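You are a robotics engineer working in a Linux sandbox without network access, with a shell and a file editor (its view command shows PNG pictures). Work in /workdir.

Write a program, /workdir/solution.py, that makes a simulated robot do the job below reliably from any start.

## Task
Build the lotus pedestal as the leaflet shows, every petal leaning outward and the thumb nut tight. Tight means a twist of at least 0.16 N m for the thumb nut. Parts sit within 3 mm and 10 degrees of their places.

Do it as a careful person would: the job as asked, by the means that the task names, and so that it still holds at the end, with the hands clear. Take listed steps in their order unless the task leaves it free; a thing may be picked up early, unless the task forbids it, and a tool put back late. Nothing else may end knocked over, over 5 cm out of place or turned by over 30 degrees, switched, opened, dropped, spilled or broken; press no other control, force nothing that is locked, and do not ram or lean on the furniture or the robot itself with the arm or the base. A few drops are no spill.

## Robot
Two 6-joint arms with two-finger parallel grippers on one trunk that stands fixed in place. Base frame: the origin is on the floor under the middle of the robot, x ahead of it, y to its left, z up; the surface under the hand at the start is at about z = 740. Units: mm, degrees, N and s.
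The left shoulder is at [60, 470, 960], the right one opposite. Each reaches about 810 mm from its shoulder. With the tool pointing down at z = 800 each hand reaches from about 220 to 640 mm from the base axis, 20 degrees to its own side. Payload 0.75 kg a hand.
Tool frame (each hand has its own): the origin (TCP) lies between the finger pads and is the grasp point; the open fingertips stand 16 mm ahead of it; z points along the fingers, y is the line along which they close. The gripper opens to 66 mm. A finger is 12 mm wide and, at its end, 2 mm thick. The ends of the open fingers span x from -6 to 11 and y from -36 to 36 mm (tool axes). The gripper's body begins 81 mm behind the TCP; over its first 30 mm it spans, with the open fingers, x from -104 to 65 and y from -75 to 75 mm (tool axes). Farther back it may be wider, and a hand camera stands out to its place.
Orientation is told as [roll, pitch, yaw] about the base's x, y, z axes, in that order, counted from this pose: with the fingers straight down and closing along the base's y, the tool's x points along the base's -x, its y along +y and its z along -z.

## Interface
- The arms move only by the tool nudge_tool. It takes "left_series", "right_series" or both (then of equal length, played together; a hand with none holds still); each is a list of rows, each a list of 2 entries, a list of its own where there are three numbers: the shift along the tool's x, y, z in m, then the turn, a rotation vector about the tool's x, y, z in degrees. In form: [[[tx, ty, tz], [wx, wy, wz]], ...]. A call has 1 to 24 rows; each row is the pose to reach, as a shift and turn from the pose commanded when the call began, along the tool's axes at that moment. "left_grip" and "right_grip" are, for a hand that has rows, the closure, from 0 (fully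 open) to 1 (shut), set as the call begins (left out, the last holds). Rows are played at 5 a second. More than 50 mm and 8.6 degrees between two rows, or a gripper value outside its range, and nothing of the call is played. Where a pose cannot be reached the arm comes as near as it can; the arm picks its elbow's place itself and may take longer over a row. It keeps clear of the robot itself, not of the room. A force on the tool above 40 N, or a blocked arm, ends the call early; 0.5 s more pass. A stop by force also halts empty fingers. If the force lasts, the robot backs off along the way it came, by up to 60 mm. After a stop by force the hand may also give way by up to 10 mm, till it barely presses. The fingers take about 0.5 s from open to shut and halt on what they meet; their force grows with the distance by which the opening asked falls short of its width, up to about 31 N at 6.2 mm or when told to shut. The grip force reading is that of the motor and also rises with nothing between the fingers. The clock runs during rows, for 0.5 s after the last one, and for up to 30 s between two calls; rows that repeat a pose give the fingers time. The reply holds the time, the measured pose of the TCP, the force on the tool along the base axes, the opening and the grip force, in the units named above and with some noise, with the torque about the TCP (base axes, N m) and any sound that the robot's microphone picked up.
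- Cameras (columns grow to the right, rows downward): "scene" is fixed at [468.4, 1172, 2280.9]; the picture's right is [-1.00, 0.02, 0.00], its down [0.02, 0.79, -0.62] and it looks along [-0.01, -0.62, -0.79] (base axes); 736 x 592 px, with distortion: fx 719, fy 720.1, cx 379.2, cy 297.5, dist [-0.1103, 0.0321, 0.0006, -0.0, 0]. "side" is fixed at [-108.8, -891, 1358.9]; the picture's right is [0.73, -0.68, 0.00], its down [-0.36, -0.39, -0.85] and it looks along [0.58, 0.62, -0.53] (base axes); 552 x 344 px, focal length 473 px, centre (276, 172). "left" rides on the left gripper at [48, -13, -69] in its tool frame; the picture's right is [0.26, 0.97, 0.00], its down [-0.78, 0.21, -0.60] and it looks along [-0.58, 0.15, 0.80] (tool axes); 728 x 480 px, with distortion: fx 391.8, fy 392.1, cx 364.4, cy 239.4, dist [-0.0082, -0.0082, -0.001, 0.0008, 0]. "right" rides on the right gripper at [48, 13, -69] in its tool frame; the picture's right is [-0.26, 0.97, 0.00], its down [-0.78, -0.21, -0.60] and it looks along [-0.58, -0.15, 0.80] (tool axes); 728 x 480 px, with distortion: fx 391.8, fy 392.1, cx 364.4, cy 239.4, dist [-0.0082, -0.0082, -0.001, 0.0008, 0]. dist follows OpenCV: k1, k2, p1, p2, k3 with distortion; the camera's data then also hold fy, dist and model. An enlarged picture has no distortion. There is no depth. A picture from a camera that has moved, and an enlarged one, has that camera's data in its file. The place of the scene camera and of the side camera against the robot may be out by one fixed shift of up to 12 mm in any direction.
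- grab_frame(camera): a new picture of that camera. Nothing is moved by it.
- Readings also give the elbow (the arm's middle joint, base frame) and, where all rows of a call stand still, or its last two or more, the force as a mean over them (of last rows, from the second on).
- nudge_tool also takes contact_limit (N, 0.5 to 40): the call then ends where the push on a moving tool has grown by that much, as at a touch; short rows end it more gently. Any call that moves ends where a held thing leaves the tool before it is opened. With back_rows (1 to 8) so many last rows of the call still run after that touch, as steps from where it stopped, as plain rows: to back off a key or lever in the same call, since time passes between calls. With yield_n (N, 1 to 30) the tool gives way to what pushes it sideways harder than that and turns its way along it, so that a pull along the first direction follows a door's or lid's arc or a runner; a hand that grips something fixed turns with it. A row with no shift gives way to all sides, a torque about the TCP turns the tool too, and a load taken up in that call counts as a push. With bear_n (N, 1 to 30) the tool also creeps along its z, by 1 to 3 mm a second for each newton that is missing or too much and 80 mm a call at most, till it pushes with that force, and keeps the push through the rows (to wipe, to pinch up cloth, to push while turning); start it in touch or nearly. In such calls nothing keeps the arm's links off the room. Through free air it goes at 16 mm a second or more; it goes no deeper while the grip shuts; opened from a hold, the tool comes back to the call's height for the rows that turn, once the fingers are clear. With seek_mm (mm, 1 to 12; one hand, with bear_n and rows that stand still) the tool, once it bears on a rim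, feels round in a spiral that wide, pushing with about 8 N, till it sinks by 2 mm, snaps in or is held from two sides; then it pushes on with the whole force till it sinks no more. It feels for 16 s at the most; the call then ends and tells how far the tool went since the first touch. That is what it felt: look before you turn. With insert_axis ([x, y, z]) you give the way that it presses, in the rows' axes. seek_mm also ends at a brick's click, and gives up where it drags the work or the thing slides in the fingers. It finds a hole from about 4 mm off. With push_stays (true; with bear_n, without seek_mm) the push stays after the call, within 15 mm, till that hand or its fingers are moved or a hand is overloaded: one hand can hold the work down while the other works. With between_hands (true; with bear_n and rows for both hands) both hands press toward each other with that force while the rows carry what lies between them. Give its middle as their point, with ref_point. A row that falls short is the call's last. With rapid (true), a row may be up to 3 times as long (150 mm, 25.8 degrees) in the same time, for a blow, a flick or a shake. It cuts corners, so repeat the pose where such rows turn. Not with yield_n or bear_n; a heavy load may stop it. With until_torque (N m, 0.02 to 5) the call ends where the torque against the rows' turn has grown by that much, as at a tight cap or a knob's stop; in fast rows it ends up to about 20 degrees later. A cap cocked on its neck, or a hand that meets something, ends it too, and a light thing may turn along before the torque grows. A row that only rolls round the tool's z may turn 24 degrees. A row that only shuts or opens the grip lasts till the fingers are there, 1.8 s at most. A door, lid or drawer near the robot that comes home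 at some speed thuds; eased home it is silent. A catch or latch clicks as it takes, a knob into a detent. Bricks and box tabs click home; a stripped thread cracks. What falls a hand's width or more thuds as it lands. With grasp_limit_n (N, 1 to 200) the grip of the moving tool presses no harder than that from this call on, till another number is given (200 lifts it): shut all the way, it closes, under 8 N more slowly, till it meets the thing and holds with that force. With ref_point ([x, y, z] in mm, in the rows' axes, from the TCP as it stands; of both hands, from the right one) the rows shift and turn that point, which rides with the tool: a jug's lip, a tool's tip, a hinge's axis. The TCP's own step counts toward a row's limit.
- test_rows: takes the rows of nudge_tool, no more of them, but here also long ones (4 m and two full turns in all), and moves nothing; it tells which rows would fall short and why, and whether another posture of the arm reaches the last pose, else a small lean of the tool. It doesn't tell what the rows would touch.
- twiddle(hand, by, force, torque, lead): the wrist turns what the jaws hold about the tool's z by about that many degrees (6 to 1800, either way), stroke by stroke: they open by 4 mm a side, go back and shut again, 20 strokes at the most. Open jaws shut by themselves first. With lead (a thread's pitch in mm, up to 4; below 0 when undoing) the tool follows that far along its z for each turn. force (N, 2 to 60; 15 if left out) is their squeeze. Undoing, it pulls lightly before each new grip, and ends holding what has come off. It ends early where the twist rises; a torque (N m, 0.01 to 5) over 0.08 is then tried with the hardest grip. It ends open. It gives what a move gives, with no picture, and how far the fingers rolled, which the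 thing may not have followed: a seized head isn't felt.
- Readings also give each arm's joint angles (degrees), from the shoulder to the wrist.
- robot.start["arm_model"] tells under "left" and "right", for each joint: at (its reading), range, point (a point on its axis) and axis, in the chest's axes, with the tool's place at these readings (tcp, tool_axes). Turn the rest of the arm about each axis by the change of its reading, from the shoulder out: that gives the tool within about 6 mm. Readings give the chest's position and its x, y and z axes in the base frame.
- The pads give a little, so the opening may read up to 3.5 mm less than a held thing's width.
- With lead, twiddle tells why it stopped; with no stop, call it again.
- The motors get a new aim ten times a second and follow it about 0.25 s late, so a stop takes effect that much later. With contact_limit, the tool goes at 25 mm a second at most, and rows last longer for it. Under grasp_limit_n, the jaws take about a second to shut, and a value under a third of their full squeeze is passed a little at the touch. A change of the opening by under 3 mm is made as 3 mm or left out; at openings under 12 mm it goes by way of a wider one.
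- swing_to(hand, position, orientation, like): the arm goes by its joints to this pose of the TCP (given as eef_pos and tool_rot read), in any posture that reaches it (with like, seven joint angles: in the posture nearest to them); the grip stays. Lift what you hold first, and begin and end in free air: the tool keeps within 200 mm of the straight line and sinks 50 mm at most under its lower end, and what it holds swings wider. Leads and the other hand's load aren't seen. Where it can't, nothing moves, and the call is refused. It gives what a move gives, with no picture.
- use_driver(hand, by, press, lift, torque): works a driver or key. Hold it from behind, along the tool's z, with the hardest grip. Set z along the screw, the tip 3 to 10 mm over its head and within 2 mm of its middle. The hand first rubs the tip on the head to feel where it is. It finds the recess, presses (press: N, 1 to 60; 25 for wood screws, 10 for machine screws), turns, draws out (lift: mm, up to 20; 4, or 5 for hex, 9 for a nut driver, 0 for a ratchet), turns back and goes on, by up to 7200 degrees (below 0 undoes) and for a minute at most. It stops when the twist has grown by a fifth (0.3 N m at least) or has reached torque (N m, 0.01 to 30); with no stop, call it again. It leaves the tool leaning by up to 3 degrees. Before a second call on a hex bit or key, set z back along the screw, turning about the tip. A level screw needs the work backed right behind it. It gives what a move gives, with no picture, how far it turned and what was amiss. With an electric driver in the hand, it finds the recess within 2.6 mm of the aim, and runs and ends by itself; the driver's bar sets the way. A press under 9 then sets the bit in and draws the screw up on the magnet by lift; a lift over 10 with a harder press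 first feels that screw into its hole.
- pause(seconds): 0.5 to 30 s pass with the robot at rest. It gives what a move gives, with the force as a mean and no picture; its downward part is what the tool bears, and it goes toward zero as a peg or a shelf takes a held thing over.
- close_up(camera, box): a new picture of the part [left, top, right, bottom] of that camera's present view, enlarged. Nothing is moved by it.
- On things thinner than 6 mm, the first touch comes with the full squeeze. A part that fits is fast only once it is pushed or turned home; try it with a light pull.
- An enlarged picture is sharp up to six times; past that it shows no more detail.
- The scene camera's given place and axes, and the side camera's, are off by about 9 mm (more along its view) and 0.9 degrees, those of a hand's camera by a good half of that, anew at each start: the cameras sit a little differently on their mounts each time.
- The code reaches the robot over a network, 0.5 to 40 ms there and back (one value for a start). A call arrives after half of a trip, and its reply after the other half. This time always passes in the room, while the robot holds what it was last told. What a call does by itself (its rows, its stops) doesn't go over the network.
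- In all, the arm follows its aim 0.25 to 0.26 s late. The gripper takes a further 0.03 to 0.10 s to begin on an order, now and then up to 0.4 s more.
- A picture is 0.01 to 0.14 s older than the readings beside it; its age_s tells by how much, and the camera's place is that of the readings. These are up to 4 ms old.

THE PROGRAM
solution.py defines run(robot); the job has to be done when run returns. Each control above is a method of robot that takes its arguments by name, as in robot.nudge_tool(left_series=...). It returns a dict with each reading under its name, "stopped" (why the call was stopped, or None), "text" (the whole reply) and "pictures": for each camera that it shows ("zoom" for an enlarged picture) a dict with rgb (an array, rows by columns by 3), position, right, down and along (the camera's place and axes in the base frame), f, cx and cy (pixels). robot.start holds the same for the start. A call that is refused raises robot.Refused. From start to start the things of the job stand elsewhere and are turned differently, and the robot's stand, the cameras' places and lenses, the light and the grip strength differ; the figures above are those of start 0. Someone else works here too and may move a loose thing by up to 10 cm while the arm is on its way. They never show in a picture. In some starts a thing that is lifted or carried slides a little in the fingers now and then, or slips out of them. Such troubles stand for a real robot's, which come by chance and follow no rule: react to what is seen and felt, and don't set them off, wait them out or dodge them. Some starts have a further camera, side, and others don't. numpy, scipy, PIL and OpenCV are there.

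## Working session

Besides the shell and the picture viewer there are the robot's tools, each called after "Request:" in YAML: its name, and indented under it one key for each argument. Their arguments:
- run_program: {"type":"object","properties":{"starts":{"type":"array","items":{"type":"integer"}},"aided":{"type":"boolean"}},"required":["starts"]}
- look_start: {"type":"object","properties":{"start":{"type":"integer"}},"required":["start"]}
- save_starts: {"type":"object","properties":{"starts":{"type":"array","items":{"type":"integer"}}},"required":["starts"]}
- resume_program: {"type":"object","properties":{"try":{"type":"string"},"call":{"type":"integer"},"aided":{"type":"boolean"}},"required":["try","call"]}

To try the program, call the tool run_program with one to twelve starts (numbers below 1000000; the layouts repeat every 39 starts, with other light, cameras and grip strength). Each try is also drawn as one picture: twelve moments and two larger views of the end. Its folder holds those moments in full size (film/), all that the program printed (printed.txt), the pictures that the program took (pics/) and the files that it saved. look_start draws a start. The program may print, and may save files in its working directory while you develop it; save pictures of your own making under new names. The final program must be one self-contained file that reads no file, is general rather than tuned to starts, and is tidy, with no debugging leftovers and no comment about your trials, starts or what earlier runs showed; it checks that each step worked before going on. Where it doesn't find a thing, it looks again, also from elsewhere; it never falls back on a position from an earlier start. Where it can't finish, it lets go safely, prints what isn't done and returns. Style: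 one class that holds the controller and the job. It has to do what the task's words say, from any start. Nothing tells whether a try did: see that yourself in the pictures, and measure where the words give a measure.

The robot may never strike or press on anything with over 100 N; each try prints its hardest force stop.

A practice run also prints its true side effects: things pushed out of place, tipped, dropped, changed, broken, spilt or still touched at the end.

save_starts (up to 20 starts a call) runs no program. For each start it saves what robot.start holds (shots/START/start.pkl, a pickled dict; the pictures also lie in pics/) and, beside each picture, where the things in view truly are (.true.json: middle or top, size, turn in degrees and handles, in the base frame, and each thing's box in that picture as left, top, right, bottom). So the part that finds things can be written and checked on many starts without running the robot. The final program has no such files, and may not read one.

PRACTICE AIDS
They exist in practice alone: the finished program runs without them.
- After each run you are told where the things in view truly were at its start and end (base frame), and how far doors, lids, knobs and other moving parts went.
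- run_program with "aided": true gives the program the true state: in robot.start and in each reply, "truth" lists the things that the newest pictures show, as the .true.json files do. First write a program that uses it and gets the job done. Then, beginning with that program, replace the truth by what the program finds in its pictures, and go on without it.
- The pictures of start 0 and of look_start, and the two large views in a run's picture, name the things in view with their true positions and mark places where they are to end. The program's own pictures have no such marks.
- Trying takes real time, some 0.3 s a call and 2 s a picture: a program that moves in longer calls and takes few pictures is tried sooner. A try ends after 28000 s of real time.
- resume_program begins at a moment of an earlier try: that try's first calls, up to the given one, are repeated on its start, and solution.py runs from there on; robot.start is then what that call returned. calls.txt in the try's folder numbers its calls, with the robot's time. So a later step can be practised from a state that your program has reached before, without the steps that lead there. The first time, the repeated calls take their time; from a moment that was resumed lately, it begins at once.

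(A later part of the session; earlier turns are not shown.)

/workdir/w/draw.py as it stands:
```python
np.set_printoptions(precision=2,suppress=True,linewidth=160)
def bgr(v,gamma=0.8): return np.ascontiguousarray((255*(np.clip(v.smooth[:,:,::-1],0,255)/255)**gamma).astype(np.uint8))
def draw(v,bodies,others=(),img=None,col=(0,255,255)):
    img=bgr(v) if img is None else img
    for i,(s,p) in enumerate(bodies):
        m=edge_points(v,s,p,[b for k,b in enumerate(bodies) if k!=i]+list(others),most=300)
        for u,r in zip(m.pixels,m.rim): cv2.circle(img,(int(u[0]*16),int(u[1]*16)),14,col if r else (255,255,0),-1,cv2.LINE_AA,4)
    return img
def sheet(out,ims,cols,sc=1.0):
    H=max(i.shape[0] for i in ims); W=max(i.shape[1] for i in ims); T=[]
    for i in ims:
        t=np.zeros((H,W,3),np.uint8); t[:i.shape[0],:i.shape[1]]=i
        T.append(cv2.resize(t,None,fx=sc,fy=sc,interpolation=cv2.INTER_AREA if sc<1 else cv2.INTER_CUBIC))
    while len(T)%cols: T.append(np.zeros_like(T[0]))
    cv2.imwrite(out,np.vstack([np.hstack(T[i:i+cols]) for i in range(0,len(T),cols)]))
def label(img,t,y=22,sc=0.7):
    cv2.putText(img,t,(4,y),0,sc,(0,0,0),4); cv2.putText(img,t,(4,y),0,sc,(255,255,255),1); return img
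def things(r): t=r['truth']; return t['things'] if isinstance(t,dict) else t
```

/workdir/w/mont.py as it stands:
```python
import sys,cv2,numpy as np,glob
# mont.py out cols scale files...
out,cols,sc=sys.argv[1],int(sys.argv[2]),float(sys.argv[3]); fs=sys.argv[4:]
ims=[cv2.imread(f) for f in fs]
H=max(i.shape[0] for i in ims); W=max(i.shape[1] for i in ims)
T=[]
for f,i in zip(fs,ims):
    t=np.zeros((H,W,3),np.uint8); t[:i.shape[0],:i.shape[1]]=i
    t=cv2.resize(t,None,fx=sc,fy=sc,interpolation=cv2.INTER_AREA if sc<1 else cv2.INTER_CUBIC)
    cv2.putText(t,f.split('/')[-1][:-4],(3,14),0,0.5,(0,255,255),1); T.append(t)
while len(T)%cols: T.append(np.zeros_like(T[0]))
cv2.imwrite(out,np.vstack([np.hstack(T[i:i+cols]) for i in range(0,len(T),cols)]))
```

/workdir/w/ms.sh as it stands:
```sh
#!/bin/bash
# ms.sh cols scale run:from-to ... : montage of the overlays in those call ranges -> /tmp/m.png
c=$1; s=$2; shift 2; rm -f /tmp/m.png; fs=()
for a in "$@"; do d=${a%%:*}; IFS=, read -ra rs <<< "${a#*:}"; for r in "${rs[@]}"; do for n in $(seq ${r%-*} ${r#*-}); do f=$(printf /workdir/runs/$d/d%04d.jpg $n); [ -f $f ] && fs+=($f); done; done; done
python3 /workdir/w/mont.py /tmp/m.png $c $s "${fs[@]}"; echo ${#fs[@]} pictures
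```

```bash
cd /workdir; cat src/k_petal.py src/l_nut.py
```

```text
    # ------------------------------------------------------------ petals

    def petal_seats(self, kind):
        """The seats on the base of the slots that are still free."""
        seats = [self.built(kind.ring)[0].seat @ slot for slot in kind.ring.slots]
        return [seat for seat in seats if all(norm((seat - petal.seat)[:3, 3]) > 12 for petal in self.built(kind))]

    def slotting(self, arm, kind, hold, most=2.6):
        """The best free slot for a petal so held, or None if that costs more than most."""
        options = []
        for seat in self.petal_seats(kind):
            aside = wrap(bearing((self.base.pose @ seat)[:2, 0]) - self.azimuth_of(arm, self.base.pose[:3, 3]))
            options.append(Record(cost=(aside / 45) ** 2 + aside * arm.side / -60, seat=seat,
                                  pose=shift(Z * 34) @ self.base.pose @ seat @ inverse(hold)))
        obstacles = self.obstacles()
        return next((option for option in self.ranked(arm, options) if option.cost < most
                     and self.room_for(arm, [shift(-Z * 34) @ option.pose], 20, obstacles) > 0), None)

    def face_slot_to(self, arm, kind):
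        """Turns the base, if need be, until a free slot faces the arm."""
        for _ in range(3):
            if self.slotting(arm, kind, face_hold(kind, 0, 0)) and self.slotting(arm, kind, face_hold(kind, 0, 180)):
                return
            toward = self.azimuth_of(arm, self.base_place())
            asides = np.array([wrap(bearing((self.base.pose @ seat)[:2, 0]) - toward) for seat in self.petal_seats(kind)])
            yaws = np.arange(-150, 151, 5)
            worth = [np.clip(1.6 - (wrap(asides + yaw) / 40) ** 2, 0, 1.2).sum() - abs(yaw) / 400 for yaw in yaws]
            self.arrange_base(yaws[np.argmax(worth)])
        need(False, "no slot can be brought within reach")

    def receiving(self, arm, kind, hold, width, least):
        """The face grasps by which the other hand can take a petal that the arm holds so, with that gap between them."""
        holding, releasing = (self.hand_bodies(arm.side, inverse(hold), opening) for opening in (width, width + 12))
        clear = []
        for grasp in face_grasps(kind):
            coming = [body for back in (0, 30) for body in
                      self.hand_bodies(-arm.side, inverse(grasp.hold) @ shift(-Z * back), grasp.width + 2 * grasp.spare)]
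            gap = self.clearance(coming, holding, 12, table=False)
            gap = self.clearance(self.hand_bodies(-arm.side, inverse(grasp.hold), grasp.width), releasing, gap, table=False)
            if gap > least:
                grasp.cost += (1 - gap / 12) ** 2 + max(3.5 - gap, 0) / 2
                clear.append(grasp)
        return clear

    def plan_petal_grasp(self, arm, thing):
        """By its faces if the petal stands free; else by its rims or from the side, best so that it can be handed over."""
        kind = thing.kind
        grasps = [grasp for grasp in islice(self.clear_grasps(arm, thing, face_grasps(kind)), 4) if grasp.room > 1.5]
        if not grasps:
            others = rim_grasps(kind, (thing.pose @ kind.blade)[2, 0] > 0.3) + face_grasps(kind, (36, -36, 55, -55, 80, -80))
            by_style = {}
            for grasp in self.clear_grasps(arm, thing, others, 600):
                if by_style.setdefault(grasp.style, grasp) is grasp and not grasp.by_faces:
                    takings = self.receiving(arm, kind, grasp.hold, grasp.width, 3.5)
                    grasp.cost += min((taking.cost for taking in takings), default=2.5)
                if len(by_style) == 12:
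                    break
            grasps = by_style.values()
        return min(grasps, key=lambda grasp: grasp.cost, default=None)

    def meetings(self, arm):
        """Yields poses at which the arm may hold its petal out, each with the grasp by which the other hand takes it."""
        load, taker, obstacles = arm.load, self.other(arm), self.obstacles()
        grasps = sorted(self.receiving(arm, load.kind, load.hold, load.width, 1.2), key=lambda grasp: grasp.cost)
        grasps = [grasp for grasp in grasps if self.slotting(taker, load.kind, grasp.hold, 4.5)][:6] or grasps[:2]
        front = carry(self.table, [-self.table_size[0], 0, 0])[0]
        places = [[front + x, self.base.pose[1, 3] + y * arm.side, z]
                  for x in (80, 140) for y, z in ((130, 990), (40, 1040), (170, 930))]
        options, offered = [], []
        for place, grasp, (aside, rise, roll) in product(places, grasps, np.ndindex(5, 4, 8)):
            pointing = heading(self.azimuth_of(taker, place) + 130 + 25 * aside, -5 - 20 * rise)
            pose = frame(place, pointing, Z) @ turn(Z * 45 * roll)
            giving = self.reach(arm, pose @ grasp.hold @ inverse(load.hold))
            if giving is not None:
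                cost = self.strain(arm, giving) + (place[2] - 930) / 400 + np.abs(giving - self.joints(arm)).max() / 400
                options.append(Record(cost=cost + grasp.cost, place=place, pose=pose, grasp=grasp, giving=giving))
        for option in self.ranked(taker, options)[:150]:
            poses = [option.pose @ shift(-Z * back) for back in (0, 30, 62)]
            offer = tool_of(arm.side, option.giving)
            forearm = self.arm_bodies(arm, option.giving)[3:4]
            if (option.place not in offered and self.room_for(arm, [offer, offer @ shift(-Z * 55)], 66, obstacles, 20) >= 20
                    and self.room_for(taker, poses, 30, obstacles + forearm, 20) >= 20):
                offered.append(option.place)
                yield offer, option.grasp

    def hand_over(self, arm):
        """Passes a petal, held by its rims, to the other hand, which takes it by its faces; each try at another place."""
        load, taker, kind = arm.load, self.other(arm), arm.load.kind
        meetings = list(islice(self.meetings(arm), load.tries))
        if not meetings:
            return self.lay_down(arm)
        offer, grasp = meetings[-1]
        need(self.bring(arm, offer), "no way to the other hand")
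        need(arm.load, f"the {kind.name} slipped")
        opening = grasp.width + 2 * grasp.spare
        need(self.travel(taker, self.tool(arm) @ load.hold @ inverse(grasp.hold) @ shift(-Z * 62), width=opening),
             "no way to the other hand")
        view = self.look(arm, corners_of(kind, self.tool(arm) @ load.hold))
        need(self.measure_load(arm, [view], [2, 2, 2, 4, 4, 4]) > 0.5, f"the {kind.name} isn't seen in the jaws")
        pose = self.tool(arm) @ load.hold @ inverse(grasp.hold)
        need(self.glide(taker, pose @ shift(-Z * 45)) and self.settle(taker, pose @ shift(-Z * 45), tolerance=3) < 4
             and self.glide(taker, pose, 14), "the hands don't meet")
        self.settle(taker, pose, tolerance=1.0, tries=2)
        if not grasp.least < self.grip(taker, 0) < grasp.width + 3:
            self.let_go(taker, opening)
            need(False, f"the other hand missed the {kind.name}")
        taker.load = Record(kind=kind, hold=grasp.hold, width=taker.width, by_faces=True, tries=0)
        self.let_go(arm, load.width + 12)
        need(taker.load, f"the {kind.name} slipped")
        self.grip(arm, 66)
        self.measure_load(taker, [self.look(arm, corners_of(kind, self.tool(taker) @ grasp.hold))], [3, 3, 3, 7, 7, 7])

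    def insert(self, arm):
        """Sets the petal that the arm holds by its faces into a slot, while the other hand watches."""
        load, watcher, kind = arm.load, self.other(arm), arm.load.kind
        self.locate_base(watcher, self.watch(watcher))
        if not self.slotting(arm, kind, load.hold, 4.5):
            self.face_slot_to(arm, kind)
        way = self.slotting(arm, kind, load.hold, 4.5)
        if way is None:
            return self.lay_down(arm)
        need(self.bring(arm, way.pose), "no way to the slot")
        need(arm.load, f"the {kind.name} slipped")
        self.glide(arm, shift(-Z * 13) @ way.pose)
        hover = self.tool(arm) @ load.hold
        points = np.vstack([carry(self.base.pose @ way.seat, rectangle(6.5, 11, 0.5)),
                            carry(hover, np.vstack([rectangle(7, 14, -TENON), rectangle(9, 19, 2)]))])
        shown = np.vstack([corners_of(kind, hover), corners_of(kind.ring, self.built(kind.ring)[0].pose)])
        seat = self.sight_slot(need(self.side_views(watcher, points, shown), "can't get a look at the slot"), arm, way.seat)
        seated = self.base.pose @ seat @ inverse(load.hold)
        offset = self.peck(arm, shift(Z * TENON) @ seated, -Z * TENON, 3.8)
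        short = TENON if offset is None else self.lower(arm, shift(offset) @ seated, 5, (1.5, 2.5))
        need(arm.load, f"the {kind.name} slipped")
        if short > 4.5 or self.stands_on_ring(watcher, arm, seat):
            self.glide(arm, shift(Z * 30) @ seated, 10, free=False)
            need(False, f"the {kind.name} missed its slot")
        self.let_go(arm, load.width + 16)
        self.confirm_petal(watcher, kind, seat)

    def stands_on_ring(self, watcher, arm, seat):
        """Whether the watching hand plainly sees that the petal slid up in the jaws rather than into its slot."""
        kind, pose = arm.load.kind, self.base.pose @ seat
        view = self.look(watcher, np.vstack([corners_of(kind, pose), corners_of(kind.ring, self.built(kind.ring)[0].pose)]))
        self.true_view(view, self.built(BASE, kind.ring, *PETALS), [(kind.shape, pose)])
        sunk = self.petal_in([view], kind, seat)
        raised = fit_across([view], kind, shift(Z * TENON) @ pose, [2, 2, 1.5, 6, 6, 6], self.shapes())
        if raised.support < max(sunk.support + 0.15, 0.62) or raised.pose[2, 3] - pose[2, 3] < 6:
            return False
        arm.load.hold = inverse(self.tool(arm)) @ raised.pose
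        return True

    def peck(self, arm, entry, tip, depth):
        """Dips the held part's tip at a mouth and round about it; the offset at which it sank that deep, or None.

        With the tool at entry, the tip is in the mouth. Each dip makes up for how far the earlier ones strayed.
        """
        tip, lead = carry(arm.load.hold, tip), np.zeros(3)
        goals = [(entry @ arm.load.hold)[:3, :2] @ step
                 for step in ((0, 0), (1.5, 0), (-1.5, 0), (0, 2), (0, -2), (3, 0), (-3, 0))]
        for count in range(11):
            offset = goals[0] + lead
            above = shift(offset + Z * 3.5) @ entry
            self.glide(arm, above, 8, free=False)
            self.settle(arm, above, tip, 1.5 if count else 0.9, 2)
            self.glide(arm, shift(-Z * (depth + 6.2)) @ above, 4, free=False)
            need(arm.load, "a part slipped from the jaws")
            landed = carry(self.tool(arm), tip) - carry(entry, tip)
            if -landed[2] > depth:
                return offset
            stray = (landed - goals[0]) * [1, 1, 0]
            lead = np.clip(lead - 0.6 * stray, -4, 4)
            if norm(stray) < 1.2:
                goals.append(goals.pop(0))
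        return None

    def sight_slot(self, views, arm, seat):
        """Measures the ring's turn on the post, and the held petal against it; the slot's seat as it is seen."""
        load = arm.load
        ring, held = self.built(load.kind.ring)[0], [(load.kind.shape, self.tool(arm) @ load.hold)]
        seen = [self.true_view(view, self.built(), held) for view in views]
        need(max(seen) > 0.5, "the base isn't where it was")
        found = fit_across(views, ring.kind, ring.pose, [0.4, 0.4, 0.4, 0.3, 0.3, 2.5], self.shapes([ring]) + held, 3)
        play = turn(Z * wrap(bearing(found.pose[:2, 0]) - bearing(ring.pose[:2, 0])))
        for thing in self.built(ring.kind, load.kind):
            thing.seat = play @ thing.seat
        self.put_base(self.base.pose)
        for view in views:
            self.true_view(view, self.built(BASE, ring.kind, load.kind), held)
        present = self.petal_in(views, load.kind, play @ seat, held)
        if present.support > 0.6 and present.share > 0.25:
            self.count_in(present, play @ seat)
            self.draw_back(arm, [Z * 30])
            need(False, "the slot is taken")
        need(self.measure_load(arm, views, [3, 3, 3, 5, 5, 5]) > 0.5, f"the {load.kind.name} isn't seen in the jaws")
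        return play @ seat

    def petal_in(self, views, kind, seat, others=()):
        """How a petal down in this slot fits the views, whatever its colour there."""
        plain = Record(shape=kind.shape, tint=None)
        found = fit_across(views, plain, self.base.pose @ seat @ turn(Y * 3), [1, 1, 2, 2, 4, 2], [*self.shapes(), *others], 3)
        found.kind, found.rise = kind, found.pose[2, 3] - (self.base.pose @ seat)[2, 3]
        return found

    def count_in(self, found, seat):
        self.add(found, seat @ turn(Y * turn_of(inverse(self.base.pose @ seat) @ found.pose)[1]))
        self.put_base(self.base.pose)

    def confirm_petal(self, watcher, kind, seat):
        """Takes a petal for built in, if the watching hand sees it down in its slot."""
        pose = self.base.pose @ seat
        views = [self.look(watcher, corners_of(kind, pose), 35)]
        self.true_view(views[0], self.built(), [(kind.shape, pose)])
        found = self.petal_in(views, kind, seat)
        if found.support < 0.55 or found.rise > 2.5:
            views.append(self.watch(watcher))
            self.true_view(views[1], self.built(), [(kind.shape, pose)])
            found = self.petal_in(views, kind, seat)
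        need(found.support > 0.45 and found.rise < 3.5, f"the {kind.name} isn't down in its slot")
        self.count_in(found, seat)

    def count_petals(self):
        """Looks at the rings from two sides, and puts right which slots hold a petal."""
        views = []
        for arm in self.arms.values():
            views.append(self.locate_base(arm, self.watch(arm)))
            self.true_view(views[-1], self.built())
        for kind in [kind for kind in PETALS if self.built(kind.ring)]:
            for petal in self.built(kind):
                self.forget(petal)
                fits = [self.petal_in([view], kind, petal.seat @ turn(Y * -3)) for view in views]
                if max(found.share for found in fits) < 0.4 or max(found.support for found in fits) > 0.4:
                    self.things.append(petal)
            for seat in self.petal_seats(kind):
                found = self.petal_in(views, kind, seat)
                if found.support > 0.62 and found.share > 0.3 and found.rise < 3.5 and self.missing([kind]):
                    self.count_in(found, seat)

    # ------------------------------------------------------------ the thumb nut

    def set_on_stud(self, arm):
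        """Lowers the held nut over the stud's tip, down to the thread."""
        load, watcher = arm.load, self.other(arm)
        if angle_between(load.hold[:3, 2], -Z) > 8 or norm(load.hold[:2, 3]) > 4.5:
            return self.lay_down(arm)
        self.locate_base(watcher, self.watch(watcher))
        seats = [upright(Z * POST_TOP, yaw) for yaw in range(0, 360, 15)]
        ways = self.ranked(arm, [Record(cost=0.0, seat=seat, pose=shift(Z * 16) @ self.base.pose @ seat @ inverse(load.hold))
                                 for seat in seats])
        if not ways:
            self.lay_down(arm)
            return self.arrange_base()
        self.aim_over_post(arm, ways[0])
        entry = self.base.pose @ ways[0].seat @ inverse(load.hold)
        offset = self.peck(arm, entry, np.zeros(3), 5.5)
        if offset is not None:
            self.glide(arm, shift(offset - Z * 11) @ entry, 4, free=False)
        if offset is None or not self.sits_on_stud(watcher, arm):
            self.draw_back(arm, [Z * 25])
            need(False, "the thumb nut doesn't go over the stud")
        arm.load = None
        self.grip(arm, 42)
        self.add(Record(kind=NUT, pose=self.base.pose @ shift(Z * (POST_TOP - 10))), shift(Z * (POST_TOP - 10)))

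    def sits_on_stud(self, watcher, arm):
        """Whether the watching hand sees the held nut upright and well down on the stud."""
        part = self.tool(arm) @ need(arm.load, "the thumb nut slipped").hold
        view = self.look(watcher, carry(self.base.pose, np.vstack([circle(45, 140, 6), circle(15, POST_TOP + 15, 6)])))
        self.true_view(view, self.built(), [(NUT.shape, part)])
        self.measure_load(arm, [view], [2, 2, 3, 5, 5, 5])
        seat = inverse(self.base.pose) @ self.tool(arm) @ arm.load.hold
        return seat[2, 3] < POST_TOP - 6 and norm(seat[:2, 3]) < 2.6 and angle_between(seat[:3, 2], Z) < 9

    def wrist(self, arm, joints):
        """The hand's angle about its own axis; it grows in the sense that tightens."""
        return -arm.side * joints[5]

    def upright_over(self, arm, place, angle):
        """The pose of the tool upright at the place with the hand at that angle, or None if that is out of reach."""
        joints = joints_of(arm.side, frame(place, -Z, X))
        pose = None if joints is None else tool_of(arm.side, np.r_[joints[:5], arm.offsets[5] - arm.side * angle])
        return None if pose is None or self.reach(arm, pose) is None else pose

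    def roll(self, arm, place, angle, step=23, width=None, **options):
        """Turns the upright hand to that angle. Rolling shakes the other joints loose, so their friction isn't led."""
        goal = joints_of(arm.side, frame(place, -Z, X)) - arm.offsets
        aim = np.r_[(goal + (usual_lag(arm.side, goal) + arm.learnt_lag).mean(0))[:5], arm.aim[5]]
        rows = self.within_limits(arm, [aim] * (1 if width is None else 3))
        rows += list(np.linspace(aim, np.r_[aim[:5], -arm.side * angle], 2 + int(abs(angle - self.wrist(arm, aim)) / step))[1:])
        return self.play({arm.side: rows}, width, **options)

    def sight_nut(self, watcher):
        """Measures where the base stands and how far down the stud the nut is."""
        nut = self.built(NUT)[0]
        view = self.locate_base(watcher)
        self.true_view(view, self.built(BASE, *STACK[:-1], *PETALS))
        fits = [fit_across([view], NUT, self.base.pose @ shift(Z * height), [1, 1, 3, 1, 1, 1], self.shapes([nut]))
                for height in np.arange(LEVELS[NUT.name], POST_TOP - 2, 4)]
        found = max(fits, key=lambda match: match.support)
        nut.seen = found.support > 0.4
        if found.support > 0.55:
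            nut.seat = shift(Z * (found.pose[2, 3] - TABLE))
            nut.pose = self.base.pose @ nut.seat
        return nut

    def straddle(self, arm, nut, angle):
        """Brings the open, upright hand round the nut at that angle; tells where the tool then stands.

        Small misses are left alone: the jaws draw the base under the hand's axis.
        """
        place, here = nut.pose[:3, 3] + Z * (TIP[2] + NUT.grip[1] + 0.5), self.tool(arm)[:3, 3]
        near = norm((here - place)[:2]) < 5 and abs(here[2] - place[2]) < 12
        if near:
            place[:2] = (here + 0.25 * (place - here))[:2]
        pose = self.upright_over(arm, place, angle)
        need(pose is not None, "the thumb nut is out of reach")
        if near:
            self.roll(arm, place, angle, width=42)
        else:
            self.withdraw(arm)
            need(self.bring(arm, shift(Z * 30) @ pose, width=56), "no way to the thumb nut")
            self.settle(arm, shift(Z * 30) @ pose, TIP * Z, 1.2)
            self.glide(arm, pose, 12, free=False)
        self.settle(arm, pose, TIP * Z, 2.0, 2)
        return place

    def withdraw(self, arm):
        """Lifts an empty hand that is about the stud clear of it."""
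        if norm(self.tool(arm)[:3, 3] - carry(self.base.pose, Z * POST_TOP)) < 70:
            self.let_go(arm, 56, Z)

    def turn_nut(self):
        """Turns the nut down the stud stroke by stroke, and tightens it."""
        arm = min(self.arms.values(), key=lambda arm: norm(shoulder_of(arm.side) - self.base.pose[:3, 3]) + 25 * arm.side)
        watcher, toward = self.other(arm), self.azimuth_of(self.other(arm), self.base.pose[:3, 3])
        if self.upright_over(arm, carry(self.base.pose, Z * (POST_TOP + 43)), 0) is None:
            self.withdraw(arm)
            return self.arrange_base()
        wishes = [(abs(aside) / 60 + rise / 40, toward + aside, rise, 330)
                  for aside in range(-60, 61, 20) for rise in (15, 25, 35)]
        need(self.look_at(watcher, carry(self.base.pose, circle(15, 160, 6)), wishes, self.built()),
             "can't get a look at the thumb nut")
        seated = self.twist > 0.12
        for _ in range(14):
            nut = self.sight_nut(watcher)
            place = self.straddle(arm, nut, 0 if seated else -STROKE)
            if self.grip(arm, 0) < 12 and not nut.seen:
                self.forget(nut)
                self.withdraw(arm)
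                need(False, "the thumb nut isn't on the stud")
            if abs(arm.width - NUT.grip[0] + 1.5) < 2:
                step = 23 if nut.seat[2, 3] > LEVELS[NUT.name] + 1 else 12
                seated = seated or not self.roll(arm, place - Z * 4, STROKE - 20, step, until_torque=0.14) or arm.moment > 0.11
                seated = seated and self.tighten(arm, place)
            self.grip(arm, 42)
            if self.twist >= TIGHT:
                return self.withdraw(arm)
        need(False, "the thumb nut doesn't get tight")

    def tighten(self, arm, place):
        """Turns the gripped nut by degrees, bearing down so that the base stays; False if it still runs free."""
        moments = []
        while len(moments) < 9 and self.twist < TIGHT and arm.width > NUT.grip[0] - 2.5:
            self.roll(arm, place - Z * 16, self.wrist(arm, arm.aim) + 2.5)
            moments.append(arm.moment)
            self.twist = max(self.twist, sum(moments[-2:]) / 2)
            if len(moments) > 2 and max(moments[-3:]) < 0.12:
                return False
        return True
```

```bash
cd /workdir; bash w/lg.sh 028_start23 270 110 | cut -c1-220; cat w/lg.sh; ls runs/028_start23 | head -5
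```

```text
[271 422s]   true_view view271 -> 0.80
[272 424s]   settle right -> 1.07
[273 425s]   grip right -> 15.60
[278 438s]   grip right -> 35.80
[280 439s] > fetch left large petal@[531.6 216.8 757.7]
[280 439s]  > inspect left large petal@[531.6 216.8 757.7]
[284 447s]   identify_afresh large petal@[531.6 216.8 757.7] -> large petal@[531.6 216.8 757.7]
[284 447s]  plan_petal_grasp left -> {width=6.43 style=(-12,180) cost=0.94 opening=24.43 room=3.54}
[284 447s]  > take left large petal@[508.3 186.3 755.4] {width=6.43 style=(-12,180) cost=0.94 opening=24.43 room=3.54}
[286 453s]   !! take RuntimeError("the large petal isn't where it was")
[287 454s] > fetch left large petal@[578.2 180.7 757.4]
[287 454s]  > inspect left large petal@[578.2 180.7 757.4]
[292 463s]   identify_afresh large petal@[578.7 180.7 756.8] -> large petal@[578.7 180.7 756.8]
[292 463s]  plan_petal_grasp left -> {width=6.43 style=(36,0) cost=2.07 opening=24.43 room=7.35}
[292 463s]  > take left large petal@[578.7 180.7 756.8] {width=6.43 style=(36,0) cost=2.07 opening=24.43 room=7.35}
[295 472s]   settle left -> 1.15
[297 474s]   settle left -> 1.21
[298 475s]   grip left -> 5.30
[299 476s] > insert left
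[302 482s]  SOUND heard: thud, thud
[307 488s]  true_view view305 -> 0.81
[307 488s]  true_view view307 -> 0.75
[307 488s]  true_view view305 -> 0.83
[307 488s]  true_view view307 -> 0.79
[307 488s]  petal_in -> sup=0.23 share=0.53 rise=0.0
[307 488s]  measure_load left -> 0.68 [8.4 0.9 4.2 2.4 12.4 -6.4]
[310 495s]  settle left -> 1.41
[312 498s]  settle left -> 1.50
[313 499s]  peck left -> [0.2 1.9 0.0]
[314 500s]  lower left -> -0.63
[315 500s]  true_view view315 -> 0.76
[315 500s]  petal_in -> sup=0.50 share=0.51 rise=0.3
[315 500s]  stands_on_ring right -> False
[316 501s]  grip left -> 21.10
[317 503s]  > confirm_petal right large petal [17.8 31.3 109.0 0.0 0.0 60.4]
[318 503s]   true_view view318 -> 0.76
[318 503s]   petal_in -> sup=0.58 share=0.62 rise=0.3
[318 503s] > fetch left large petal@[507.4 187.0 755.0]
[318 503s]  > inspect left large petal@[507.4 187.0 755.0]
[322 508s]   identify_afresh large petal@[507.4 187.0 755.0] -> large petal@[507.4 187.0 755.0] cpu 3
[322 508s]   !! inspect RuntimeError("the large petal isn't where it was")
[323 512s] > fetch left large petal@[620.9 513.5 747.7]
[323 512s]  > inspect left large petal@[620.9 513.5 747.7]
[325 515s]  plan_petal_grasp left -> {width=54.79 style=(15,-27,180) cost=0.80 opening=66 room=10.00}
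[325 515s]  > take left large petal@[620.9 513.6 747.6] {width=54.79 style=(15,-27,180) cost=0.80 opening=66 room=10.00}
[330 521s]   settle left -> 0.99
[331 522s]   settle left -> 0.55
[332 524s]   grip left -> 53.50
[333 525s]   grip left -> 53.30
[335 526s]   measure_load left -> 0.81 [-1.5 -0.3 -0.3 -1.0 -0.6 -0.8]
[335 526s] > hand_over left
[335 526s]  meeting left -> ([348.5 136.0 927.7 34.6 -103.7 29.8],{width=6.43 style=(12,0) cost=0.16})
[339 535s]  measure_load left -> 0.81 [-0.7 -0.2 -0.9 0.0 -0.6 0.2]
[340 536s]  settle right -> 1.23
[342 538s]  settle right -> 0.84
[343 539s]  grip right -> 5.50
[344 540s]  grip left -> 65.30
[346 543s]  grip left -> 65.30
[347 543s]  measure_load right -> 0.87 [0.2 0.9 -0.8 -1.0 0.0 -3.8]
[347 543s] > insert right
[356 559s]  true_view view353 -> 0.82
[356 559s]  true_view view356 -> 0.79
[356 559s]  true_view view353 -> 0.87
[356 559s]  true_view view356 -> 0.84
[356 559s]  petal_in -> sup=0.16 share=0.37 rise=0.0
[356 559s]  measure_load right -> 0.76 [0.6 -0.9 -0.3 0.4 0.3 1.2]
[357 561s]  settle right -> 0.67
[358 562s]  peck right -> [0.0 0.0 0.0]
[359 563s]  lower right -> 0.06
[360 563s]  true_view view360 -> 0.78
[360 563s]  petal_in -> sup=0.73 share=0.57 rise=-0.5
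[360 563s]  stands_on_ring left -> False
[361 565s]  grip right -> 21.40
[362 566s]  > confirm_petal left large petal [-36.0 -0.6 109.0 0.0 0.0 -179.1]
[363 566s]   true_view view363 -> 0.80
[363 566s]   petal_in -> sup=0.69 share=0.75 rise=0.0
[363 566s] > arrange_base 120
[365 571s]  > shift_base right [362.5 -43.4 740.0 0.0 0.0 -150.8]
[368 578s]   true_view view368 -> 0.82
[369 579s]   settle right -> 0.93
[370 580s]   grip right -> 15.60
[375 596s]   grip right -> 35.80
[377 598s] > fetch left large petal@[671.0 350.0 747.8]
[377 598s]  > inspect left large petal@[671.0 350.0 747.8]
[379 602s]  plan_petal_grasp left -> {width=55.17 style=(-30,43,0) cost=4.50 opening=66 room=4.49}
[379 602s]  > take left large petal@[671.6 350.2 747.7] {width=55.17 style=(-30,43,0) cost=4.50 opening=66 room=4.49}
[382 605s]   settle left -> 0.44
[383 606s]   settle left -> 1.14
[384 608s]   grip left -> 54.00
[386 609s]   measure_load left -> 0.83 [-1.8 0.5 -0.1 -0.1 1.8 2.9]
[386 609s] > hand_over left
[386 609s]  meeting left -> None
[386 609s]  > lay_down left
[391 624s]   grip left -> 66.00
[392 625s] > fetch left large petal@[407.7 180.1 749.1]
[392 625s]  > inspect left large petal@[407.7 180.1 749.1]
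[394 627s]  plan_petal_grasp left -> {width=54.51 style=(0,0,180) cost=0.05 opening=66 room=10.00}
[394 627s]  > take left large petal@[407.2 179.2 748.9] {width=54.51 style=(0,0,180) cost=0.05 opening=66 room=10.00}
[397 634s]   settle left -> 1.06
[398 635s]   settle left -> 1.11
[399 636s]   grip left -> 53.50
[400 637s]   grip left -> 53.00
[402 639s]   measure_load left -> 0.78 [0.2 -0.1 0.5 -0.1 0.0 -0.9]
[402 639s] > hand_over left
[402 639s]  meeting left -> ([408.8 136.3 928.6 41.2 -129.9 18.0],{width=6.43 style=(0,0) cost=0.00})
[405 645s]  measure_load left -> 0.83 [-0.7 0.0 -0.6 -0.0 0.1 0.1]
[406 646s]  settle right -> 1.01
[407 648s]  settle right -> 1.00
[408 649s]  grip right -> 5.50
[409 650s]  grip left -> 65.00
#!/bin/bash
# lg.sh rundir fromcall [lines]
awk -v f=${2:-0} '{n=substr($1,2)+0; if(n>=f||$1!~/^\[/) print}' /workdir/runs/$1/log.txt | grep -v " add " | grep -v "> locate_base" | cut -c1-150 | head -${3:-70}
calls.txt
d0075.jpg
d0077.jpg
d0079.jpg
d0087.jpg
```

```bash
cd /workdir; ls runs/028_start23 | tr '\n' ' ' | cut -c1-1500; rm -f /tmp/m.png; bash w/ms.sh 3 0.7 028_start23:284-305
```

```text
calls.txt d0075.jpg d0077.jpg d0079.jpg d0087.jpg d0089.jpg d0093.jpg d0094.jpg d0103.jpg d0105.jpg d0107.jpg d0113.jpg d0115.jpg d0119.jpg d0120.jpg d0128.jpg d0130.jpg d0132.jpg d0139.jpg d0141.jpg d0144.jpg d0145.jpg d0154.jpg d0156.jpg d0158.jpg d0164.jpg d0166.jpg d0169.jpg d0170.jpg d0179.jpg d0181.jpg d0183.jpg d0192.jpg d0194.jpg d0196.jpg d0198.jpg d0201.jpg d0203.jpg d0209.jpg d0212.jpg d0221.jpg d0223.jpg d0227.jpg d0229.jpg d0233.jpg d0236.jpg d0238.jpg d0240.jpg d0242.jpg d0248.jpg d0252.jpg d0254.jpg d0264.jpg d0267.jpg d0269.jpg d0271.jpg d0280.jpg d0282.jpg d0284.jpg d0286.jpg d0290.jpg d0292.jpg d0294.jpg d0301.jpg d0305.jpg d0307.jpg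 d0315.jpg d0318.jpg d0320.jpg d0322.jpg d0325.jpg d0327.jpg d0335.jpg d0339.jpg d0347.jpg d0349.jpg d0353.jpg d0356.jpg d0360.jpg d0363.jpg d0365.jpg d0368.jpg d0377.jpg d0379.jpg d0381.jpg d0386.jpg d0394.jpg d0396.jpg d0402.jpg d0405.jpg d0412.jpg d0415.jpg d0420.jpg d0422.jpg d0428.jpg d0431.jpg d0433.jpg d0435.jpg d0438.jpg d0440.jpg d0443.jpg d0445.jpg d0447.jpg d0449.jpg d0451.jpg d0455.jpg d0457.jpg d0460.jpg d0462.jpg d0464.jpg d0466.jpg d0468.jpg d0471.jpg d0473.jpg d0476.jpg d0478.jpg d0481.jpg d0483.jpg d0485.jpg d0487.jpg d0489.jpg d0493.jpg d0495.jpg d0498.jpg d0500.jpg d0502.jpg d0504.jpg d0506.jpg d0509.jpg d0511.jpg d0514.jpg d0516.jpg d0519.jpg d0521.jpg d0523.jpg d0525.jpg d0527.jpg d0531.jpg d0533.jpg d0536.jpg d0538.jpg d0540.jpg d0542.jpg d0544.jpg d0547.jpg d0549.jpg d0552.jpg d0554.jpg d0557.jpg d0559.jpg 
7 pictures
```

View /tmp/m.png

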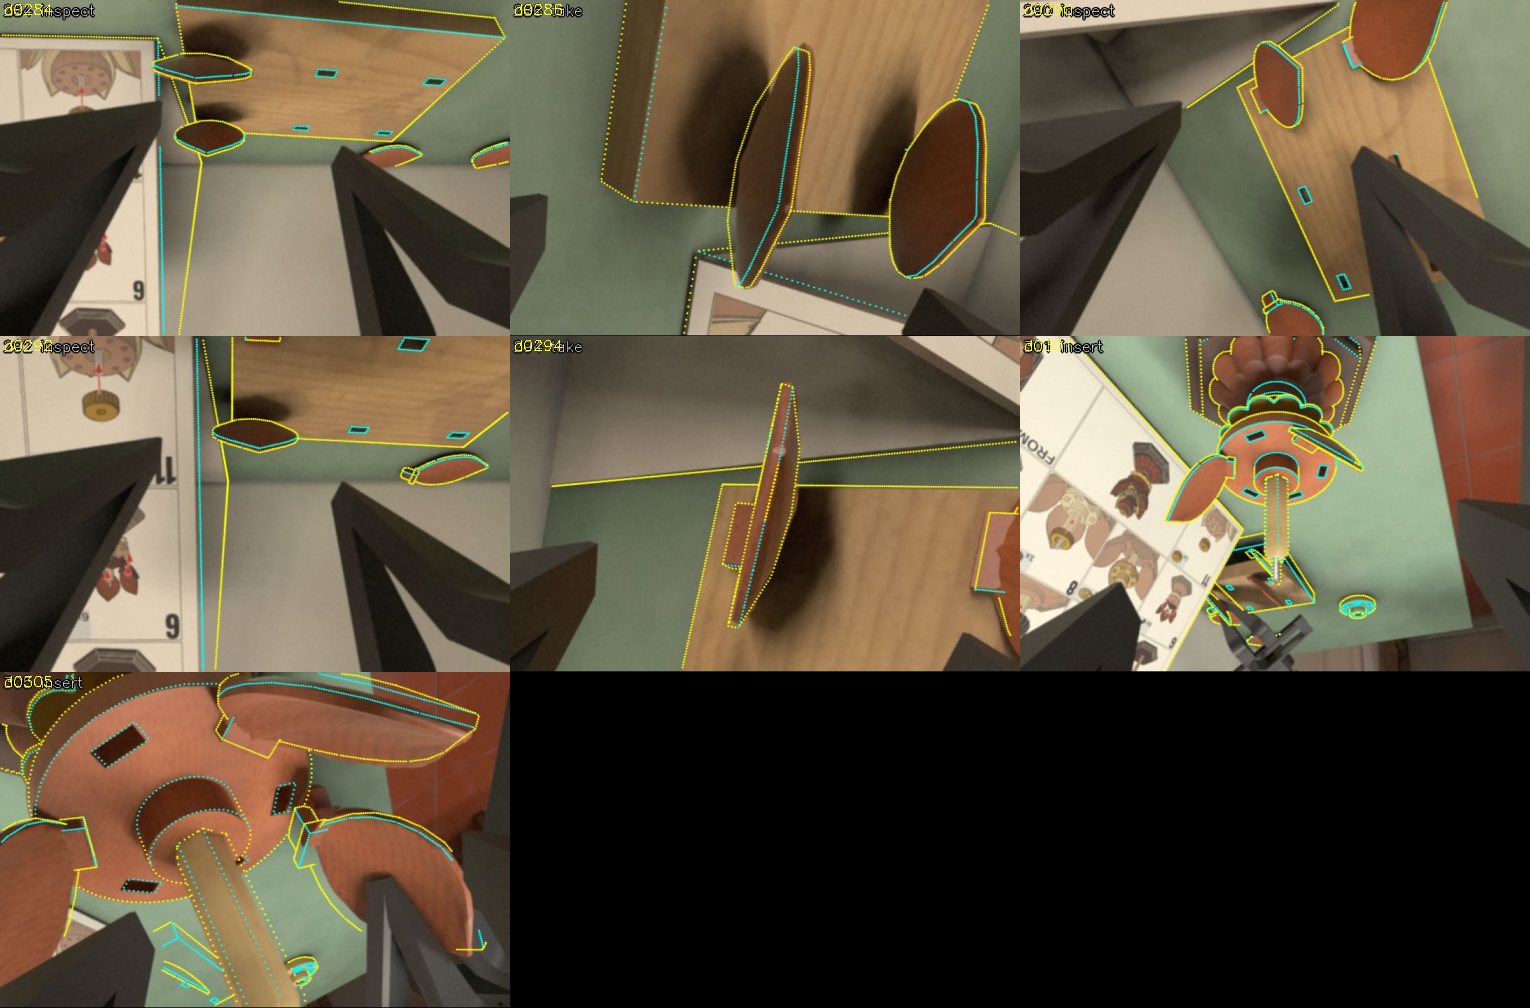

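```bash
cd /workdir; ls runs/028_start23/pics | sed -n 1,5p; ls runs/028_start23/pics | grep -E "^(29[4-9]|30[0-2])"; sed -n 294,304p runs/028_start23/calls.txt | cut -c1-400; cat w/tail.py | head -120
```

```text
000_left.json
000_left.png
000_right.json
000_right.png
000_scene.json
300_zoom.json
300_zoom.png
294 470.5 s close_up
295 471.8 s nudge_tool
296 472.9 s nudge_tool
297 473.7 s nudge_tool
298 474.6 s nudge_tool
299 476.1 s nudge_tool
300 478.5 s nudge_tool
301 478.5 s close_up
302 482.1 s nudge_tool
303 483.0 s nudge_tool
304 485.2 s nudge_tool


# ======================= development harness
import pickle, time, sys, os, traceback
exec(open('/workdir/w/draw.py').read())
class Spy:
    def __init__(s,robot): s.r=robot; s.start=robot.start; s.Refused=robot.Refused; s.log=[]; s.n=0; s.last=robot.start; s.truth=robot.start.get('truth'); s.t0=time.time()
    def __getattr__(s,name):
        def call(**kw):
            if name not in('grab_frame','close_up'): flush_snaps()
            s.n+=1; r=getattr(s.r,name)(**kw); e={k:v for k,v in r.items() if k not in('pictures','truth')}; e['call']=name; e['n']=s.n
            e['kw']={k:(v if 'series' not in k else len(v)) for k,v in kw.items()}; s.log.append(e)
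            if 'time_s' in r: s.last=r
            if 'truth' in r: s.truth=r['truth']
            if r.get('stopped'): note('STOPPED',name,r['stopped'])
            for line in r.get('text','').split('\n'):
                if 'out of reach' in line: note('SHORT',line[-110:])
            for line in r.get('text','').split('\n'):
                if 'sound' in line or 'heard' in line: note('SOUND',line)
            return r
        return call
LOG=open('log.txt','w'); SPY=None; VIEWS=[]; PENDING=[]; B=None; STACKN=[]; KINDS={k.name:k for k in [BASE,LEAFLET,*RACKS,*LOOSE]}
def short(x):
    if isinstance(x,(float,np.floating)): return f'{x:.2f}'
    if isinstance(x,np.ndarray): return short(np.r_[x[:3,3],turn_of(x)]) if x.shape==(4,4) else '['+' '.join(f'{v:.1f}' for v in x.ravel()[:8])+']'
    if isinstance(x,Record):
        if hasattr(x,'smooth'): return f'view{getattr(x,"n","")}'
        if hasattr(x,'name'): return x.name
        if hasattr(x,'rise'): return f'sup={x.support:.2f} share={x.share:.2f} rise={x.rise:.1f}'
        if hasattr(x,'kind') and hasattr(x,'pose'): return f'{getattr(x.kind,"name","")}@{short(x.pose[:3,3])}'
        return '{'+' '.join(f'{k}={short(v)}' for k,v in vars(x).items() if k in('style','cost','room','drop','width','opening','worth','change'))+'}'
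    if isinstance(x,(list,tuple)): return '('+','.join(short(v) for v in x[:6])+')'
    return str(x)
def note(*a):
    print(f"[{SPY.n} {SPY.last['time_s']:.0f}s]"+' '*len(STACKN),*[short(x) for x in a],file=LOG,flush=True)
def world(b):
    return dict(things=[(t.kind.name,t.pose,t.seat) for t in b.things],loads={s:(a.load.kind.name,a.load.hold,a.load.width,a.load.by_faces) for s,a in b.arms.items() if a.load},table=b.table,table_size=b.table_size,
                arms={s:{k:v for k,v in vars(a).items() if k not in('lens','load')} for s,a in b.arms.items()})
def flush_snaps():
    while PENDING:
        v,V=PENDING.pop(0); V['world']=world(B); V['true_pose']=v.pose
        if v.smooth is None or B.table is None: continue
        bodies=B.shapes()+[(a.load.kind.shape,B.tool(a)@a.load.hold) for a in B.arms.values() if a.load]
        cv2.imwrite(f'd{v.n:04d}.jpg',label(draw(v,bodies),f'{v.n} {V["tag"]}'),[1,80])
_look=LotusBuilder.look
def look(self,arm,*a,**k):
    v=_look(self,arm,*a,**k); v.n=SPY.n
    V=dict(n=SPY.n,side=arm.side,read=arm.read,pose=v.pose,reported=v.reported,f=v.f,middle=v.middle,tools={s:self.tool(x) for s,x in self.arms.items()},widths={s:x.width for s,x in self.arms.items()},truth=SPY.truth,tag=STACKN[-1] if STACKN else None,before=world(self))
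    VIEWS.append(V); PENDING.append((v,V))
    return v
LotusBuilder.look=look
_play=LotusBuilder.play
def play(self,aims,*a,**k):
    r=_play(self,aims,*a,**k); SPY.log[-1]['aim']={s:a.aim.copy() for s,a in self.arms.items()}; SPY.log[-1]['read']={s:a.read.copy() for s,a in self.arms.items()}; SPY.log[-1]['tag']=STACKN[-1] if STACKN else None
    return r
LotusBuilder.play=play
def traced(name,enter):
    f=getattr(LotusBuilder,name)
    def g(self,*a,**k):
        if enter: note('>',name,*a[:3]); STACKN.append(name)
        t0=time.process_time(); h=[x.load.hold for x in a[:1] if name=='measure_load' and x.load]
        try: r=f(self,*a,**k)
        except Exception as e:
            if not getattr(e,'told',0): note('!!',name,repr(e)); e.told=1; flush_snaps()
            raise
        finally:
            if enter: STACKN.pop()
        dt=time.process_time()-t0
        if not enter: note(name,*[x for x in a[:1] if isinstance(x,Record)],'->',r,*([step_between(h[0],a[0].load.hold)] if h and a[0].load else []),*([f'cpu {dt:.0f}'] if dt>3 else []))
        return r
    setattr(LotusBuilder,name,g)
for n in 'calibrate tour_base survey search_for inspect take lay_down push count_petals put_on_post confirm_seated arrange_base shift_base hand_over insert confirm_petal set_on_stud turn_nut straddle tighten fetch locate_base'.split():
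    if hasattr(LotusBuilder,n): traced(n,True)
for n in 'plan_hub_grasp plan_petal_grasp measure_load true_view lower peck settle grip sits_on_stud edge_away anchor add identify_afresh sight_nut plan_push stands_on_ring petal_in'.split(): traced(n,False)
_advance=LotusBuilder.advance; CHECK={}
def advance(self,kind):
    CHECK[SPY.n]=world(self); dump(self)
    return _advance(self,kind)
LotusBuilder.advance=advance
def dump(b):
    pickle.dump(SPY.log,open('log.pkl','wb')); pickle.dump(dict(views=VIEWS,checks=CHECK,cal={s:(a.offsets,a.mount) for s,a in b.arms.items()}),open('views.pkl','wb'))
def restore(b,W):
    b.things=[Record(kind=KINDS[n],pose=p,seat=s,failures=0) for n,p,s in W['things']]; b.base=b.all_of(BASE)[0]; b.table,b.table_size=W['table'],W['table_size']
    b.fixtures=[(WALL_SOLID,b.table),(PLATFORM_SOLID,np.eye(4))]
    for s,a in b.arms.items():
        vars(a).update({k:v for k,v in W['arms'][s].items() if k not in('read','width')}); l=W['loads'].get(s); a.load=l and Record(kind=KINDS[l[0]],hold=l[1],width=l[2],by_faces=l[3],tries=0)
def run(robot):
    global SPY,B
    SPY=Spy(robot)
    if 'arm_model' not in robot.start or robot.start.get('time_s',1)>0:
        SPY.start=SPY.last=dict(robot.pause(seconds=0.5)); SPY.start['pictures']={c:pickle.load(open('/workdir/shots/0/start.pkl','rb'))['pictures'][c] for c in('left','right')}
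    B=b=LotusBuilder(SPY)
    try: experiment(b)
    except RuntimeError as e: print('gave up:',e)
    except Exception: print(traceback.format_exc()[-500:]); note(traceback.format_exc())
    flush_snaps(); dump(b)
    print('built',len(b.built())-1,'calls',SPY.n,'sim',SPY.last['time_s'],'real',round(time.time()-SPY.t0),'cpu',round(time.process_time()))
_meetings=LotusBuilder.meetings
def meetings(self,arm):
    for m in _meetings(self,arm): note('meeting',arm,'->',m); yield m
    note('meeting',arm,'-> None')
LotusBuilder.meetings=meetings
```

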